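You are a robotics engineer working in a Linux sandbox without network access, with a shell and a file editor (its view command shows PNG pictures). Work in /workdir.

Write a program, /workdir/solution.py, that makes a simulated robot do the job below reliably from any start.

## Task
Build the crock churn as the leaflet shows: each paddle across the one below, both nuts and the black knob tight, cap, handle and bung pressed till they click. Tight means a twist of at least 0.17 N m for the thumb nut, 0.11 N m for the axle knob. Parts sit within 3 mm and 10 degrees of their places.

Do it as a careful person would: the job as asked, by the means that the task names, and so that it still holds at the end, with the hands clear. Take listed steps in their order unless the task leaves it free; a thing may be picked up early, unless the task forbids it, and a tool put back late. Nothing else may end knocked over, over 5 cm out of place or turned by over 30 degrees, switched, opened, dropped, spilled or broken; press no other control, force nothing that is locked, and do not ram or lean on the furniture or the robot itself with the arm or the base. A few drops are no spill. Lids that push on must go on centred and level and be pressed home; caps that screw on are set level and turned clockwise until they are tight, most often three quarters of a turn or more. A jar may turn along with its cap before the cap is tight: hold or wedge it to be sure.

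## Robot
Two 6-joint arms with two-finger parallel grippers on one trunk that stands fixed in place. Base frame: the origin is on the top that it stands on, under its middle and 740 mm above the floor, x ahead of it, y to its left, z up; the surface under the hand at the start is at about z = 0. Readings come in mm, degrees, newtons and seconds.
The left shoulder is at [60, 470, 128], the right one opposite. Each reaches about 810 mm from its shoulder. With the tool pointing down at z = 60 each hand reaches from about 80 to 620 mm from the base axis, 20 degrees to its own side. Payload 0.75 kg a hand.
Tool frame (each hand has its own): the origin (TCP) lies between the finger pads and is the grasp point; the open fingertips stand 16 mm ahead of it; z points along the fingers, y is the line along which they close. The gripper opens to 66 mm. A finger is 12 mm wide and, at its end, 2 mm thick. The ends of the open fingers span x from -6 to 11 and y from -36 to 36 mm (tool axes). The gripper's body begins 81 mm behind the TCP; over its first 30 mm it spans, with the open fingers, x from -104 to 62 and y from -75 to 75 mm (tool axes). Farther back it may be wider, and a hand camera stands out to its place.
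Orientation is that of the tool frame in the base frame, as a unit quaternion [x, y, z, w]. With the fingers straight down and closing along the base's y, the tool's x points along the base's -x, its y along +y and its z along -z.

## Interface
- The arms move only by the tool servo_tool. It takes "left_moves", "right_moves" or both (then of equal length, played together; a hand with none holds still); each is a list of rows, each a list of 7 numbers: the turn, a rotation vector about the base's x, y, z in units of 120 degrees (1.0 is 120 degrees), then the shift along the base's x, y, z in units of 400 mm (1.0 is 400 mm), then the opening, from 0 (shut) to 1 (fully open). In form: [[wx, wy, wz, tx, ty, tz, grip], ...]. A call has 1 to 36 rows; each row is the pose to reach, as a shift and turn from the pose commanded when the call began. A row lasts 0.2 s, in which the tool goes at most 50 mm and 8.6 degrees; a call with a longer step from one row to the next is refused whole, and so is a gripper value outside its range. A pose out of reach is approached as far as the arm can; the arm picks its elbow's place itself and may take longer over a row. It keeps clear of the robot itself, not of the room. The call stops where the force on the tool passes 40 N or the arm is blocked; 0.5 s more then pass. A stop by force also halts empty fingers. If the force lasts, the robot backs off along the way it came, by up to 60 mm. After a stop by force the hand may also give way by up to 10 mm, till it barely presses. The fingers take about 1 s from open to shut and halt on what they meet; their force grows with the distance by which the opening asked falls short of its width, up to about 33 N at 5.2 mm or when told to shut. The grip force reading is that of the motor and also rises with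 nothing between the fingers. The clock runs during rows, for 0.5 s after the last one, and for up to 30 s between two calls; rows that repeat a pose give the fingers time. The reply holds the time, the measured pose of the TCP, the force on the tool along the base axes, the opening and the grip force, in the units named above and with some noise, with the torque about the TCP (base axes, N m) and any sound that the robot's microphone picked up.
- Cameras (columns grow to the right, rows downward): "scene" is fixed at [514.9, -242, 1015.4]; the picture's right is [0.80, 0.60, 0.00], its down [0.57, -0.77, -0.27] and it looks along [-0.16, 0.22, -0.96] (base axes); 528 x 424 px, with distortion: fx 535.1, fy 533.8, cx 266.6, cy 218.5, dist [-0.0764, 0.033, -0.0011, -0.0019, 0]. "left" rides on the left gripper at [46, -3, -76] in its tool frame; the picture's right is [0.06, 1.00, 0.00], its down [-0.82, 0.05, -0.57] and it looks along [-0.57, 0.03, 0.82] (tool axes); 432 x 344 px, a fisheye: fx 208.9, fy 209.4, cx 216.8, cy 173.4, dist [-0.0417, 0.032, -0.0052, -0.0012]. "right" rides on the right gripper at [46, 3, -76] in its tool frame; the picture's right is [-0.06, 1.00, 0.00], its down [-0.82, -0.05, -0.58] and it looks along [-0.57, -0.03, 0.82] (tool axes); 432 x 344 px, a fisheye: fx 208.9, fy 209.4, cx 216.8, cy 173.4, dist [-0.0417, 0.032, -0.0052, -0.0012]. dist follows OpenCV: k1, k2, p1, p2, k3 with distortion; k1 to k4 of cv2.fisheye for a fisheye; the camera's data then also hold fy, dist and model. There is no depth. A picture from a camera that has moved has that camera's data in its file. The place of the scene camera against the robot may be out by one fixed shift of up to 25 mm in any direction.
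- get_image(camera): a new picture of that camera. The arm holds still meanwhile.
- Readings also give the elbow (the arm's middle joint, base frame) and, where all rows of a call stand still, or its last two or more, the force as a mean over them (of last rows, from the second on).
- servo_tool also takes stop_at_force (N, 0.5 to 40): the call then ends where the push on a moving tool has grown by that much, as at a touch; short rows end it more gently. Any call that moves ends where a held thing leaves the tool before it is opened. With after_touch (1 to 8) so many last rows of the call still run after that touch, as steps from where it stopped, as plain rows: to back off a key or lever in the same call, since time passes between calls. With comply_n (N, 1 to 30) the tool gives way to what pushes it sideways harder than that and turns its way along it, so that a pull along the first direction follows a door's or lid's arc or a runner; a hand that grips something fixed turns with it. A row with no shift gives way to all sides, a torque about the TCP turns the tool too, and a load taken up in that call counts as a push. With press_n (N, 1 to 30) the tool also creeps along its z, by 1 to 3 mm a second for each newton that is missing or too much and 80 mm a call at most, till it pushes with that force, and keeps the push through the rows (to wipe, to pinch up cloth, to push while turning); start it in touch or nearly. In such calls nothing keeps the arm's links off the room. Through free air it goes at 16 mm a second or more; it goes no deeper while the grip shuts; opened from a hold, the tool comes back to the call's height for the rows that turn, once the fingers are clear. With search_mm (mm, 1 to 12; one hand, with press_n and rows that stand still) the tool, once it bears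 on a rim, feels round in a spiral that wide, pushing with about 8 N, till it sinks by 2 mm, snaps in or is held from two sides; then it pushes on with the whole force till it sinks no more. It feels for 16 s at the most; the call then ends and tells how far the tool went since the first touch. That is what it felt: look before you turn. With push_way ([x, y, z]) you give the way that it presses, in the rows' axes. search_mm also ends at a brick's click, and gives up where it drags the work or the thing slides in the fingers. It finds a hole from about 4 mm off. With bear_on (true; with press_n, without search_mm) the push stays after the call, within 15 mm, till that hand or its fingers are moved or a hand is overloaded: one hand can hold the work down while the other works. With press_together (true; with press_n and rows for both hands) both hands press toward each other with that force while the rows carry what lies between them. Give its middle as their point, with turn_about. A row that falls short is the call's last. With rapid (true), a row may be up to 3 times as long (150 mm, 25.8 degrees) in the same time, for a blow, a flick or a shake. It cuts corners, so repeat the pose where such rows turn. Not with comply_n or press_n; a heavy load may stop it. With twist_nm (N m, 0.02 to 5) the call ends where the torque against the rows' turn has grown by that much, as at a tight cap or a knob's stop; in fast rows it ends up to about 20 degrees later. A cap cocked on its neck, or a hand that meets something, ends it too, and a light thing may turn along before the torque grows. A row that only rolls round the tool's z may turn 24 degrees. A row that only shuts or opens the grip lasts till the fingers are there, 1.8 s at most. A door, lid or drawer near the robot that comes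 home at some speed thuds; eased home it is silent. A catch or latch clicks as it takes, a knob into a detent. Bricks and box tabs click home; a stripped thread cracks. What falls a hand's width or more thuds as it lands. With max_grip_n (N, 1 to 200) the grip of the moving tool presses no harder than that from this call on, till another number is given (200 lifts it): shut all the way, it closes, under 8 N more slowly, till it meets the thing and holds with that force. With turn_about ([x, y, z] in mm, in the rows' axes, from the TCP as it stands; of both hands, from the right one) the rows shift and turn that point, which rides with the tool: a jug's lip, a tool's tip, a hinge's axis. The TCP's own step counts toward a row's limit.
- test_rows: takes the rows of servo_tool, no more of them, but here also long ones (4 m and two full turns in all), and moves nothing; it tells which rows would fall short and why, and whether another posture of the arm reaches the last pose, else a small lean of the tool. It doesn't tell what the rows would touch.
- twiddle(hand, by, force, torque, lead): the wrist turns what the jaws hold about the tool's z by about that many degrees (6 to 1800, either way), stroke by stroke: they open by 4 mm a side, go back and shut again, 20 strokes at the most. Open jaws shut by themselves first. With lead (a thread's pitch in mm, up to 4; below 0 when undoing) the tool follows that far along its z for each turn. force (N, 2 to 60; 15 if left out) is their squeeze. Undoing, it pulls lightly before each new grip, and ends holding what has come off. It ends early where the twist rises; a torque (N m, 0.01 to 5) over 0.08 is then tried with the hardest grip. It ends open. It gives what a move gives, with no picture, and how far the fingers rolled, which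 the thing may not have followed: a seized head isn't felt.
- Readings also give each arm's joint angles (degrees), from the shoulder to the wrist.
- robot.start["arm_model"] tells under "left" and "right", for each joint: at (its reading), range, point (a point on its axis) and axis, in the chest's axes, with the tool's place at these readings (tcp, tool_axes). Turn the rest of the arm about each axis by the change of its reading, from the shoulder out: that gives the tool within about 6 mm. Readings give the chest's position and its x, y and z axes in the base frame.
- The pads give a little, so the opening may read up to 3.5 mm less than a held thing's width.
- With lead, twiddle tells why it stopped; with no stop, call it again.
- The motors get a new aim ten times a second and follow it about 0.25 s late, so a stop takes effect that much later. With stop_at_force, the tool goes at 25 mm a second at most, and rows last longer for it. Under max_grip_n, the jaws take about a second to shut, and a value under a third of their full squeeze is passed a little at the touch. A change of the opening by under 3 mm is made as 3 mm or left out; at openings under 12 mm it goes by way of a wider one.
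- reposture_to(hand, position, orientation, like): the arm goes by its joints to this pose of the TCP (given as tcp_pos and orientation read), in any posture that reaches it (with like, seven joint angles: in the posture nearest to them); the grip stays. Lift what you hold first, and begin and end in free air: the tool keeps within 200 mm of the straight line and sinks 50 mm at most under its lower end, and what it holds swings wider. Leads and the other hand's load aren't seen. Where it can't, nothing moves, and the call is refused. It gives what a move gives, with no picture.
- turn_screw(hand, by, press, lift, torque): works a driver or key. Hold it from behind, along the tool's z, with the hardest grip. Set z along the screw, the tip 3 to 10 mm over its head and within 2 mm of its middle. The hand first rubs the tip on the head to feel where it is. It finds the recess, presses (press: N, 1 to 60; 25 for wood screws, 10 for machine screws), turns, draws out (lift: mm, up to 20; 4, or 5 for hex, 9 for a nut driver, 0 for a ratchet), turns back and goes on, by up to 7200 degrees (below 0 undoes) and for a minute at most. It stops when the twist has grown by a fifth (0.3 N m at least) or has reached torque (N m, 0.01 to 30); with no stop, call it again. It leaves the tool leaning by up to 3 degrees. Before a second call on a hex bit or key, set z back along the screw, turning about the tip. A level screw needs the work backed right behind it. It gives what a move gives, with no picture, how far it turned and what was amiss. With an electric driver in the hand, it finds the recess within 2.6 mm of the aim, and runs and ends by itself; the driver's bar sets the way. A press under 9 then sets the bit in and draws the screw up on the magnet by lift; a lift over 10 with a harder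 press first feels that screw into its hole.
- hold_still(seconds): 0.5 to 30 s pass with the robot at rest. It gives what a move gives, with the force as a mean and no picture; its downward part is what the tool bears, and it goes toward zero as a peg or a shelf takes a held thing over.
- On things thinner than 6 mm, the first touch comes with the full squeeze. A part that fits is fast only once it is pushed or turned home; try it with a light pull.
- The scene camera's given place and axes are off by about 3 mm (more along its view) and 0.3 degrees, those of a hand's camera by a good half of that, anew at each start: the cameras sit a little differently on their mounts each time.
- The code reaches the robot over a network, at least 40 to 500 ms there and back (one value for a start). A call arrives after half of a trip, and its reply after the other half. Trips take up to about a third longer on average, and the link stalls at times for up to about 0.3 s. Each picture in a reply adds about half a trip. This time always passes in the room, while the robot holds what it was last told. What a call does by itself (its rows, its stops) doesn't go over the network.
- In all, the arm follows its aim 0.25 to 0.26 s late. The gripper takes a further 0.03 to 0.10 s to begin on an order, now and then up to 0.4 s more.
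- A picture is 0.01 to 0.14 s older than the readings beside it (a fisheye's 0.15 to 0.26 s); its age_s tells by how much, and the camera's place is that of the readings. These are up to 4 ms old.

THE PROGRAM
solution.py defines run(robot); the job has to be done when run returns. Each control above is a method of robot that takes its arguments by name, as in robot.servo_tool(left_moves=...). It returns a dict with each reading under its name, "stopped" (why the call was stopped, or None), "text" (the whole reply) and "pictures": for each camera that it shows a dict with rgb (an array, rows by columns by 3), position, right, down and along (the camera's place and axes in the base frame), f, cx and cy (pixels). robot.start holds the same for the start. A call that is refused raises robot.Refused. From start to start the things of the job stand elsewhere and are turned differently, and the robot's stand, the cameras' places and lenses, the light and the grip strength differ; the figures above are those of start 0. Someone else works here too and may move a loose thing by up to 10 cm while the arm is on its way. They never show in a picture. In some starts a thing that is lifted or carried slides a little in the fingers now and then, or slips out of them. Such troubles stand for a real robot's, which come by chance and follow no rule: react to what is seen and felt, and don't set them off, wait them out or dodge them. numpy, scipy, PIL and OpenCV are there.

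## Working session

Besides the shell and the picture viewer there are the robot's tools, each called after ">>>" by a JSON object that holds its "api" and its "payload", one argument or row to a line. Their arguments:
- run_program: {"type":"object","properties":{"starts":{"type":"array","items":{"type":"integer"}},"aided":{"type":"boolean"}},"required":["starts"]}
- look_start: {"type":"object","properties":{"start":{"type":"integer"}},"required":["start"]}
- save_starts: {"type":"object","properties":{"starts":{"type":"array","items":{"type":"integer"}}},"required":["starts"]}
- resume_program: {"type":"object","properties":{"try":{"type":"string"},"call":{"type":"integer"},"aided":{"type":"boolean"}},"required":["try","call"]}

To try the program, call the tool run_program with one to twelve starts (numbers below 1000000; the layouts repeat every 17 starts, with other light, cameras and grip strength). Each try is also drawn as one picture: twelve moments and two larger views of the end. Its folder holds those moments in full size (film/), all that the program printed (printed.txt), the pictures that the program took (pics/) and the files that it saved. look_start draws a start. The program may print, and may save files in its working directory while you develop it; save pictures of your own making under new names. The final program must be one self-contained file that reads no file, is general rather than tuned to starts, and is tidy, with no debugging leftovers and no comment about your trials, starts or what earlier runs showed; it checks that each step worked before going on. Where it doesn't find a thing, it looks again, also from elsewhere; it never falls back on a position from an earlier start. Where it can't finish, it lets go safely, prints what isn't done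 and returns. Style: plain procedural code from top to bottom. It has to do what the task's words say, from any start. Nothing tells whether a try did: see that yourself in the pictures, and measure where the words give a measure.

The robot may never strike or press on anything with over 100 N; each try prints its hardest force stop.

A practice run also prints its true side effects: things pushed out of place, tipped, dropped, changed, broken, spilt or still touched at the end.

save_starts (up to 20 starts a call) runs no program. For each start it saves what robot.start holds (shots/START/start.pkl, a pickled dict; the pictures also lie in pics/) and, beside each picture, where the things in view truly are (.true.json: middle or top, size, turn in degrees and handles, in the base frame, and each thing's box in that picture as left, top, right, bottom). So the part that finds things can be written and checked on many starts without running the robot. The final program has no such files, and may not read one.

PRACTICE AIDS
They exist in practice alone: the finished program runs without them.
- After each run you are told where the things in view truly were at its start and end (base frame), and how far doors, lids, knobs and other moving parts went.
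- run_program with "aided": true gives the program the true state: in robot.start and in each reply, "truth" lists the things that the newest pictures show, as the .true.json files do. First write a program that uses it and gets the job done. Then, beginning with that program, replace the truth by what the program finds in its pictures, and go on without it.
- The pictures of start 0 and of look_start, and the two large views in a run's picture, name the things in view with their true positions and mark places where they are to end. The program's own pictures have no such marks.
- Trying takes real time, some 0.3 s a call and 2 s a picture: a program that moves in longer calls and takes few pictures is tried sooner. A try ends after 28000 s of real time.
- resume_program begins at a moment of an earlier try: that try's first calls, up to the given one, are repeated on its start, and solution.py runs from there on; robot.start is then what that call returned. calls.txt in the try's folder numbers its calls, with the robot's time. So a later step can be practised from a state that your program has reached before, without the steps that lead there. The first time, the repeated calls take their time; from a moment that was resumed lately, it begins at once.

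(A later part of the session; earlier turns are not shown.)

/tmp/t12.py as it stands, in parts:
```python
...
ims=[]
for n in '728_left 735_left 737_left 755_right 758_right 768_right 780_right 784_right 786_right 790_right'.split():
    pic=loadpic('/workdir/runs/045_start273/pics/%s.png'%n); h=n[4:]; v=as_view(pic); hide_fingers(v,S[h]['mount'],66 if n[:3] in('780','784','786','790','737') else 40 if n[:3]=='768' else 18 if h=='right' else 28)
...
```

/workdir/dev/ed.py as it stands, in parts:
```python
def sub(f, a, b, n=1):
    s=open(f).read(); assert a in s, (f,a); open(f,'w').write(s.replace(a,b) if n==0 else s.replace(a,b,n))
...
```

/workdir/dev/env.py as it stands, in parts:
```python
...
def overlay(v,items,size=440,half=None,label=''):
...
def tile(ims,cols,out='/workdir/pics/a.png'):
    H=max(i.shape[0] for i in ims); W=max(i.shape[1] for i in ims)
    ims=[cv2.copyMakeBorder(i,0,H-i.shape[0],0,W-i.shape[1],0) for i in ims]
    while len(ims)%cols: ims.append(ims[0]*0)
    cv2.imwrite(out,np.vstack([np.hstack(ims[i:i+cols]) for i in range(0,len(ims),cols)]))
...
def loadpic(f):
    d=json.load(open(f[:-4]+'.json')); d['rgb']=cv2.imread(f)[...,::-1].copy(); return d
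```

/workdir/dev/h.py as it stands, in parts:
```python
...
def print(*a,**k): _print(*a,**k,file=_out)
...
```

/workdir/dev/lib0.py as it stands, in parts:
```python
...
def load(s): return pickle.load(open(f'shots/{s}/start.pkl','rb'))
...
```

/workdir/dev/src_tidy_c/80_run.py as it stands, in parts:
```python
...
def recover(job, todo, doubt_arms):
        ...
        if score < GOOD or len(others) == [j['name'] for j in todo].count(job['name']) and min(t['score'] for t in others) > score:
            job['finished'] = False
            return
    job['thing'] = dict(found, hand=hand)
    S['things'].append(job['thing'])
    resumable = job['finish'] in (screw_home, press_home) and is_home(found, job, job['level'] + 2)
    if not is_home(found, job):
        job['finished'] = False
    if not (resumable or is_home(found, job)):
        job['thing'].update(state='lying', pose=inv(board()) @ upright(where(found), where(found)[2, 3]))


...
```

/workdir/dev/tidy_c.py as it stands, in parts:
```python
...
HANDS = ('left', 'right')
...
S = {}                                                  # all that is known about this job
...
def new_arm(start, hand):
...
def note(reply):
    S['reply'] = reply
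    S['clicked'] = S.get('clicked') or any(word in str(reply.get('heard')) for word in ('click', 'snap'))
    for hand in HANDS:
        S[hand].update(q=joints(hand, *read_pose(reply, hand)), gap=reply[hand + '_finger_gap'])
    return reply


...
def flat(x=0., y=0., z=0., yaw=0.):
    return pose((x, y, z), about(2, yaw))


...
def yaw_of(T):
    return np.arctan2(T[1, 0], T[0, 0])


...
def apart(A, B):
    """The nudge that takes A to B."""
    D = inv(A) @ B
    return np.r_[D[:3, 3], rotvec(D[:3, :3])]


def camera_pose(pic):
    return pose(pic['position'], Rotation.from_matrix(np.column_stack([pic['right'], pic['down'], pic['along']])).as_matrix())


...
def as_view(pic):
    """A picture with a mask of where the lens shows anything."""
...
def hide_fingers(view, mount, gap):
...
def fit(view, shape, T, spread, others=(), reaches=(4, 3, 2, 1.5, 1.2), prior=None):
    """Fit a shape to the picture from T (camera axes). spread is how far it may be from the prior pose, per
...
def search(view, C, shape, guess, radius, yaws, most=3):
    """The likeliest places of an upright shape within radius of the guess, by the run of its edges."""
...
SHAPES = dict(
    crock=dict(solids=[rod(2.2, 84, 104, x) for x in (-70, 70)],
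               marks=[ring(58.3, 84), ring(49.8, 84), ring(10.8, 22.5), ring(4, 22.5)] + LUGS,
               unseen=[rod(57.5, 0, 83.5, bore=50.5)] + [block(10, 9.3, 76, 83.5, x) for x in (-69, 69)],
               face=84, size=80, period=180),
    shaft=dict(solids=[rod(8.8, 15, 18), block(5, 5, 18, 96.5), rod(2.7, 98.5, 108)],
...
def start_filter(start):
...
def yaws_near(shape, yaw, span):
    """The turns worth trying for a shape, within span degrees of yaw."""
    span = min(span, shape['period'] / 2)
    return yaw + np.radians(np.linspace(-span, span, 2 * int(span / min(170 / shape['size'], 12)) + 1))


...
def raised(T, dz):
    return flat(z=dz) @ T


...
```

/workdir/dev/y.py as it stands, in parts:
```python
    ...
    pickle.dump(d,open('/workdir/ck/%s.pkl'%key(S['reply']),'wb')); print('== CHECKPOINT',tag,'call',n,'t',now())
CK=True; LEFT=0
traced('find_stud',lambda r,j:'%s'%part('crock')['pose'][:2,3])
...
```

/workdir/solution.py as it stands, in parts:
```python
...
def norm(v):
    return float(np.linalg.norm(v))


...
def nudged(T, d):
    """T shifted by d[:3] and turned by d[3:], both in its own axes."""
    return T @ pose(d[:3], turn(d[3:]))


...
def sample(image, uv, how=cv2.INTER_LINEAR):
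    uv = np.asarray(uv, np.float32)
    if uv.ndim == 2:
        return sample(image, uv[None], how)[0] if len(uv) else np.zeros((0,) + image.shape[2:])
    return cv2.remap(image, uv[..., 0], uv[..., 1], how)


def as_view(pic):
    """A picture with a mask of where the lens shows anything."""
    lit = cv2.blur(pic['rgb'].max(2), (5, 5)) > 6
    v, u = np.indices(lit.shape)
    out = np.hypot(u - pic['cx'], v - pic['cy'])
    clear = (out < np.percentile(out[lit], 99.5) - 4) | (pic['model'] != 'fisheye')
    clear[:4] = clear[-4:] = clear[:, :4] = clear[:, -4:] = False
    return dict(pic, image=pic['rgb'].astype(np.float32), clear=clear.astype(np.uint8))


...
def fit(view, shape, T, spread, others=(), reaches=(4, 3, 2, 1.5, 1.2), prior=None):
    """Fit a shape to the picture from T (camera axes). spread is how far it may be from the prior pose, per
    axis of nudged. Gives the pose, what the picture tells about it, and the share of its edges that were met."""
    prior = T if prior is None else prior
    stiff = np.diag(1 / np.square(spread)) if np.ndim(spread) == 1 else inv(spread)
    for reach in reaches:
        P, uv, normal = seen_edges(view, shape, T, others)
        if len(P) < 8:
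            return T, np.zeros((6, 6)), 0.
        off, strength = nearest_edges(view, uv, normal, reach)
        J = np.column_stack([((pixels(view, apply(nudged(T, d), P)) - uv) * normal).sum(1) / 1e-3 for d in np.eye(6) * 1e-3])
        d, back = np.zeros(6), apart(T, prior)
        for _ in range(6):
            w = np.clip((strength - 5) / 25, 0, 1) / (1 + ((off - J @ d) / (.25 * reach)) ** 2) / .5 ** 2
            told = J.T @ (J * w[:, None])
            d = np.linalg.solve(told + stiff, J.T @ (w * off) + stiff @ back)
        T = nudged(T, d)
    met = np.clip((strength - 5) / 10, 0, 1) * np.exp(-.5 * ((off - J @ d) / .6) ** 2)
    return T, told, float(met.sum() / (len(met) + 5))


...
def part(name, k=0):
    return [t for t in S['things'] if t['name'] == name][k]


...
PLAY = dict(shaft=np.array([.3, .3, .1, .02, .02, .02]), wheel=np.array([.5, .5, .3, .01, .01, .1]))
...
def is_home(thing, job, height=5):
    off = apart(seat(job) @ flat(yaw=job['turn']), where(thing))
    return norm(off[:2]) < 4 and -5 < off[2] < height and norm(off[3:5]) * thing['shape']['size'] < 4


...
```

View /workdir/pics/a.png

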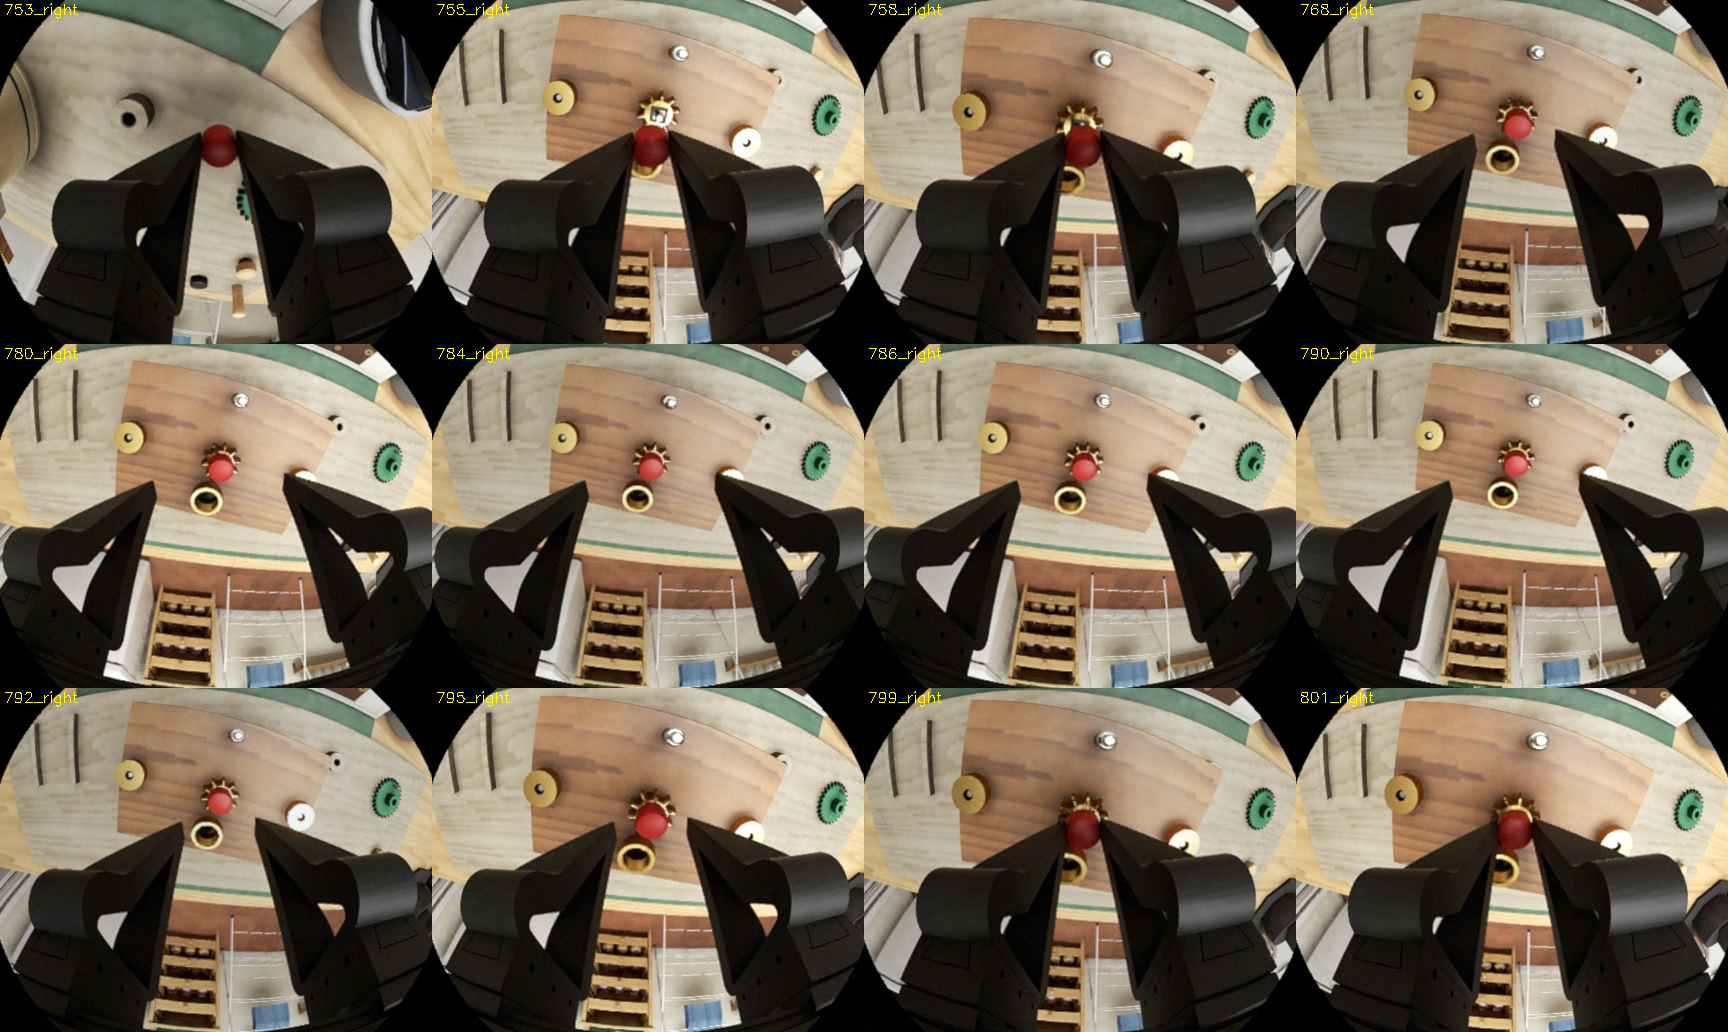

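```bash
cd /workdir; sed -i "s/'728_left 735_left 737_left 755_right/'755_right/" /tmp/t12.py; (ulimit -v 3000000; python /tmp/t12.py)
```

```text
755_right plate 0.55 | pinion 0.71 [-0.3  2.1 -2.4]
758_right plate 0.63 | pinion 0.25 [-1.  -0.3 -0.8]
768_right plate 0.68 | pinion 0.31 [ 1.  -1.1  0.2] | cap 0.70 [ 1.1 -1.   3.6]
780_right plate 0.74 | pinion 0.30 [ 0.1 -0.7  1.5] | cap 0.71 [ 1.  -1.7  2.7]
784_right plate 0.73 | pinion 0.32 [ 0.5 -0.3  0.6] | cap 0.69 [ 0.9 -1.5  2.9]
786_right plate 0.73 | pinion 0.36 [ 0.8 -1.3  1.7] | cap 0.73 [ 1.1 -1.8  2.6]
790_right plate 0.73 | pinion 0.48 [ 1.1 -1.4  3.4] | cap 0.70 [ 0.8 -1.4  3.5]
```

View /workdir/pics/a.png

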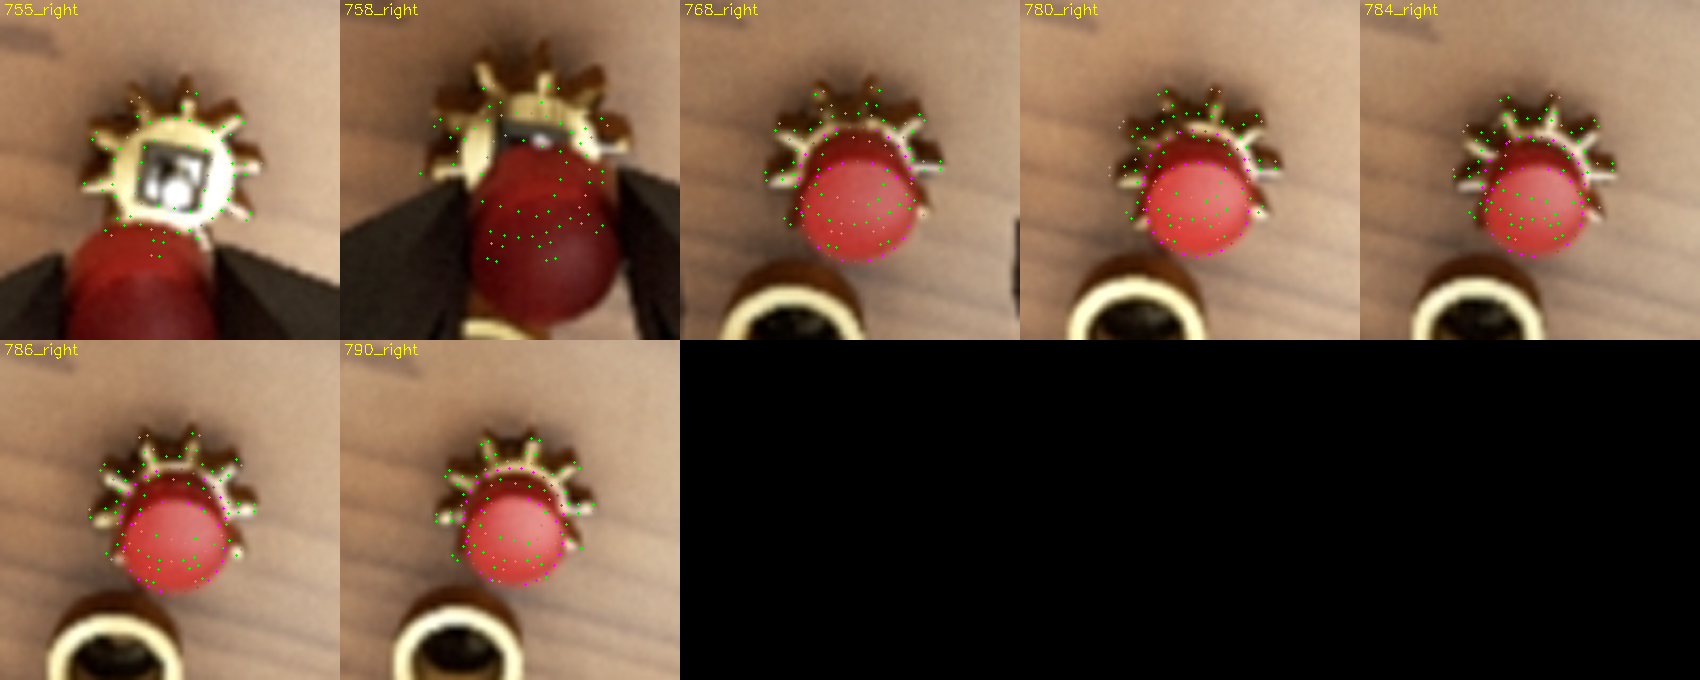

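```bash
cd /workdir; python - <<'E'
import json
for n in '749_right 753_right 792_right 795_right 799_right 801_right'.split():
    print(n,json.load(open('/workdir/runs/045_start273/pics/%s.json'%n))['position'])
E
python - <<'E'
import glob,re,numpy as np
# miss of the lift right after closing on a part, in traced runs
out=[]
for f in glob.glob('/workdir/runs/03[3-9]*/trace.txt')+glob.glob('/workdir/runs/04[034]*/trace.txt'):
    L=open(f).read().split('\n')
    for i,l in enumerate(L[:-2]):
        if 'set_jaws 0.0' in l and ' go ' in L[i+1] and 'see_held' in L[i+2]:
            m=re.search(r'miss \[([^\]]*)\]',L[i+1]); out.append((float(m[1].split()[2]),L[i+2].split()[3],f[14:27]))
out.sort(); print(len(out),out[:8],out[-3:])
E
cat > /tmp/t13.py <<'E'
exec(open('/workdir/dev/env.py').read())
st=pickle.load(open('/workdir/shots/272/start.pkl','rb'))
S.update(slack=0)
for h in HANDS: new_arm(st,h)
note(st); start_filter(st)
ims=[]
for mask in (0,1):
  for n in '020_left 022_left 025_left'.split():
    pic=loadpic('/workdir/runs/045_start272/pics/%s.png'%n); h=n[4:]; v=as_view(pic); hide_fingers(v,S[h]['mount'],66)
    if mask: v['clear'][cv2.erode(pic['rgb'].min(2),np.ones((5,5)))>243]=0
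    C=camera_pose(pic); W=flat(290,31,10,np.radians(46)); best=(0,)
    for dz in range(-24,25,8):
        for _,U in search(v,C,SHAPES['crock'],raised(W,dz),40,yaws_near(SHAPES['crock'],yaw_of(W),12),2):
            T,_,sc=fit(v,SHAPES['crock'],inv(C)@U,np.array([10,10,10,.05,.05,.05]))
            if sc>best[0]: best=(sc,T)
    print(mask,n,'%.2f'%best[0],apart(W,C@best[1]).round(2)); ims.append(overlay(v,[(SHAPES['crock'],best[1])],440,110,n))
tile(ims,3)
E
(ulimit -v 3000000; python /tmp/t13.py)
```

```text
749_right [118.0, -7.7, 119.4]
753_right [119.0, -8.6, 136.1]
792_right [292.6, -93.5, 264.5]
795_right [290.2, -96.3, 228.5]
799_right [290.5, -95.5, 238.1]
801_right [292.1, -91.3, 244.8]
318 [(-13.7, 'wheel', '034_start241/'), (-10.5, 'paddle', '034_start235/'), (-9.6, 'paddle', '044_start0/tr'), (-8.0, 'paddle', '034_start244/'), (-7.3, 'plate', '034_start241/'), (-6.2, 'plate', '033_start228/'), (-6.0, 'paddle', '034_start240/'), (-6.0, 'plate', '034_start240/')] [(3.4, 'knob', '034_start236/'), (3.5, 'pinion', '034_start242/'), (3.8, 'paddle', '037_start259/')]
0 020_left 0.36 [-12.61   1.18  -0.76   0.01   0.02   0.01]
0 022_left 0.28 [-18.13  -0.93  -0.46  -0.03   0.06  -0.  ]
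0 025_left 0.36 [-13.1    1.14  -0.64   0.01   0.02   0.01]
1 020_left 0.53 [-12.6    1.18  -0.77   0.01   0.02   0.01]
1 022_left 0.45 [-18.76   0.42  -0.42  -0.02   0.07  -0.01]
1 025_left 0.52 [-13.11   1.14  -0.66   0.01   0.02   0.01]
```

View /workdir/pics/a.png

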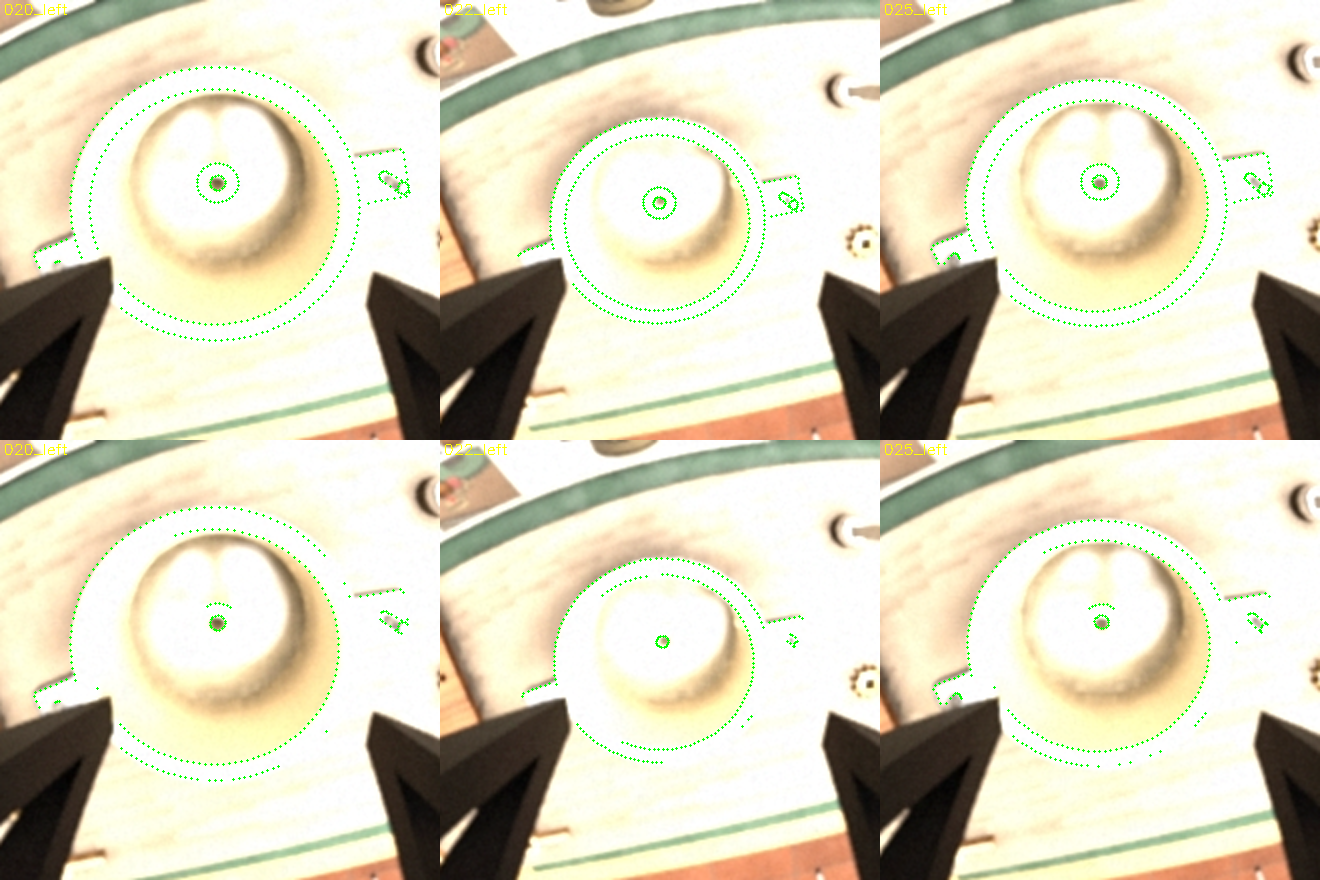

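```bash
cd /workdir; python - <<'E'
exec(open('/workdir/dev/ed.py').read())
sv,rn='/workdir/src/65_survey.py','/workdir/src/80_run.py'
sub(v,'''    """A picture with a mask of where the lens shows anything."""''','''    """A picture with masks of where the lens shows anything, and of where the light washes all out."""''')
sub(v,'''    return dict(pic, image=pic['rgb'].astype(np.float32), clear=clear.astype(np.uint8))''','''    washed = cv2.erode(pic['rgb'].min(2), np.ones((5, 5))) > 243
    return dict(pic, image=pic['rgb'].astype(np.float32), clear=clear.astype(np.uint8), washed=washed.astype(np.uint8))''')
sub(v,'''    return T, told, float(met.sum() / (len(met) + 5))''','''    met = np.maximum(met, .4 * sample(view['washed'], uv, cv2.INTER_NEAREST))
    return T, told, float(met.sum() / (len(met) + 5))''')
sub(v,'''    axis of nudged. Gives the pose, what the picture tells about it, and the share of its edges that were met."""''','''    axis of nudged. Gives the pose, what the picture tells about it, and the share of its edges that were met;
    washed-out ones count in part."""''')
sub(b,'''    return norm(off[:2]) < 4 and''','''    return norm(off[:2]) < (7 if job['on'] in PLAY else 4) and''')
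sub(rn,'''    if not (resumable or is_home(found, job)):
        job['thing']''','''    if not (resumable or is_home(found, job) or job['finish'] is press_home and S['clicked']):
        job['thing']''')
E
sed -n '/^def recover/,/^def put_in/p' src/80_run.py; ./mk u; sed -i 's/^CK=True; LEFT=0/CK=True; LEFT=0/' solution.py
```

```text
def recover(job, todo, doubt_arms):
    """After trouble, find out where the part has got to: onto its seat, or somewhere on the board."""
    thing = job['thing'] or {}
    hand = thing.get('hand')
    was_held = thing.get('state') == 'held' and grips_it(hand)
    if was_held and thing['name'] == 'shaft':
        return rise(hand, 20)
    free_hands(job)
    if doubt_arms:
        for side in HANDS:
            calibrate(side)
    job['dropped'] |= doubt_arms or (hand is not None and not was_held)
    if was_held or not thing:
        return
    thing['state'] = 'lying'
    S['things'] = [t for t in S['things'] if t is not thing]
    score, found = look_at_seat(job) if hand else (0, None)
    if score < SURE + .15:
        survey(todo)
        others = lying(job['name'])
        if score < GOOD or len(others) == [j['name'] for j in todo].count(job['name']) and min(t['score'] for t in others) > score:
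            job['finished'] = False
            return
    job['thing'] = dict(found, hand=hand)
    S['things'].append(job['thing'])
    resumable = job['finish'] in (screw_home, press_home) and is_home(found, job, job['level'] + 2)
    if not is_home(found, job):
        job['finished'] = False
    if not (resumable or is_home(found, job) or job['finish'] is press_home and S['clicked']):
        job['thing'].update(state='lying', pose=inv(board()) @ upright(where(found), where(found)[2, 3]))


def put_in(job, todo):
```

```bash
cd /workdir && ls && ls src dev && wc -l src/*.py dev/tidy_c.py solution.py && cat mk && diff -r src dev/src_tidy_c
```

```text
__pycache__
ck
dev
lib0.py
mk
pics
runs
shots
show
solution.py
src
start0
sum
dev:
ba1.py
ba2.py
ba3.py
base.py
cal1.py
cal2.py
cal3.py
ck.py
drift.py
e1.py
e10.py
e11.py
e12.py
e13.py
e14.py
e15.py
e16.py
e2.py
e3.py
e4.py
e5.py
e6.py
e7.py
e8.py
e9.py
ed.py
env.py
feat.py
fing.py
ground.py
h.py
homes.py
kin.py
lean.py
lean2.py
lib0.py
mc.py
mont.py
plans.py
rel.py
shapes.py
spy.py
src_old1
src_old2
src_old3
src_old4
src_old5
src_old6
src_old7
src_old8
src_old9
src_tidy_b
src_tidy_c
stock.py
strokes.py
t.py
t1.py
tidy_a.py
tidy_b.py
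tidy_c.py
touch.py
tq.py
truthworld.py
u.py
u2.py
vis0.py
x.py
y.py

src:
10_motion.py
20_vision.py
30_shapes.py
40_world.py
50_plan.py
60_grasp.py
65_survey.py
70_build.py
80_run.py
   203 src/10_motion.py
   242 src/20_vision.py
    94 src/30_shapes.py
   201 src/40_world.py
   239 src/50_plan.py
   253 src/60_grasp.py
   201 src/65_survey.py
   359 src/70_build.py
   120 src/80_run.py
  1909 dev/tidy_c.py
  2067 solution.py
  5888 total
#!/bin/sh
cd /workdir; cat src/*.py dev/truthworld.py dev/spy.py dev/h.py dev/$1.py > solution.py; python -m py_compile solution.py
diff -r src/20_vision.py dev/src_tidy_c/20_vision.py
63c63
<     """A picture with masks of where the lens shows anything, and of where the light washes all out."""
---
>     """A picture with a mask of where the lens shows anything."""
69,70c69
<     washed = cv2.erode(pic['rgb'].min(2), np.ones((5, 5))) > 243
<     return dict(pic, image=pic['rgb'].astype(np.float32), clear=clear.astype(np.uint8), washed=washed.astype(np.uint8))
---
>     return dict(pic, image=pic['rgb'].astype(np.float32), clear=clear.astype(np.uint8))
181,182c180
<     axis of nudged. Gives the pose, what the picture tells about it, and the share of its edges that were met;
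<     washed-out ones count in part."""
---
>     axis of nudged. Gives the pose, what the picture tells about it, and the share of its edges that were met."""
198d195
<     met = np.maximum(met, .4 * sample(view['washed'], uv, cv2.INTER_NEAREST))
diff -r src/70_build.py dev/src_tidy_c/70_build.py
334c334
<     return norm(off[:2]) < (7 if job['on'] in PLAY else 4) and -5 < off[2] < height and norm(off[3:5]) * thing['shape']['size'] < 4
---
>     return norm(off[:2]) < 4 and -5 < off[2] < height and norm(off[3:5]) * thing['shape']['size'] < 4
diff -r src/80_run.py dev/src_tidy_c/80_run.py
54c54
<     if not (resumable or is_home(found, job) or job['finish'] is press_home and S['clicked']):
---
>     if not (resumable or is_home(found, job)):
```

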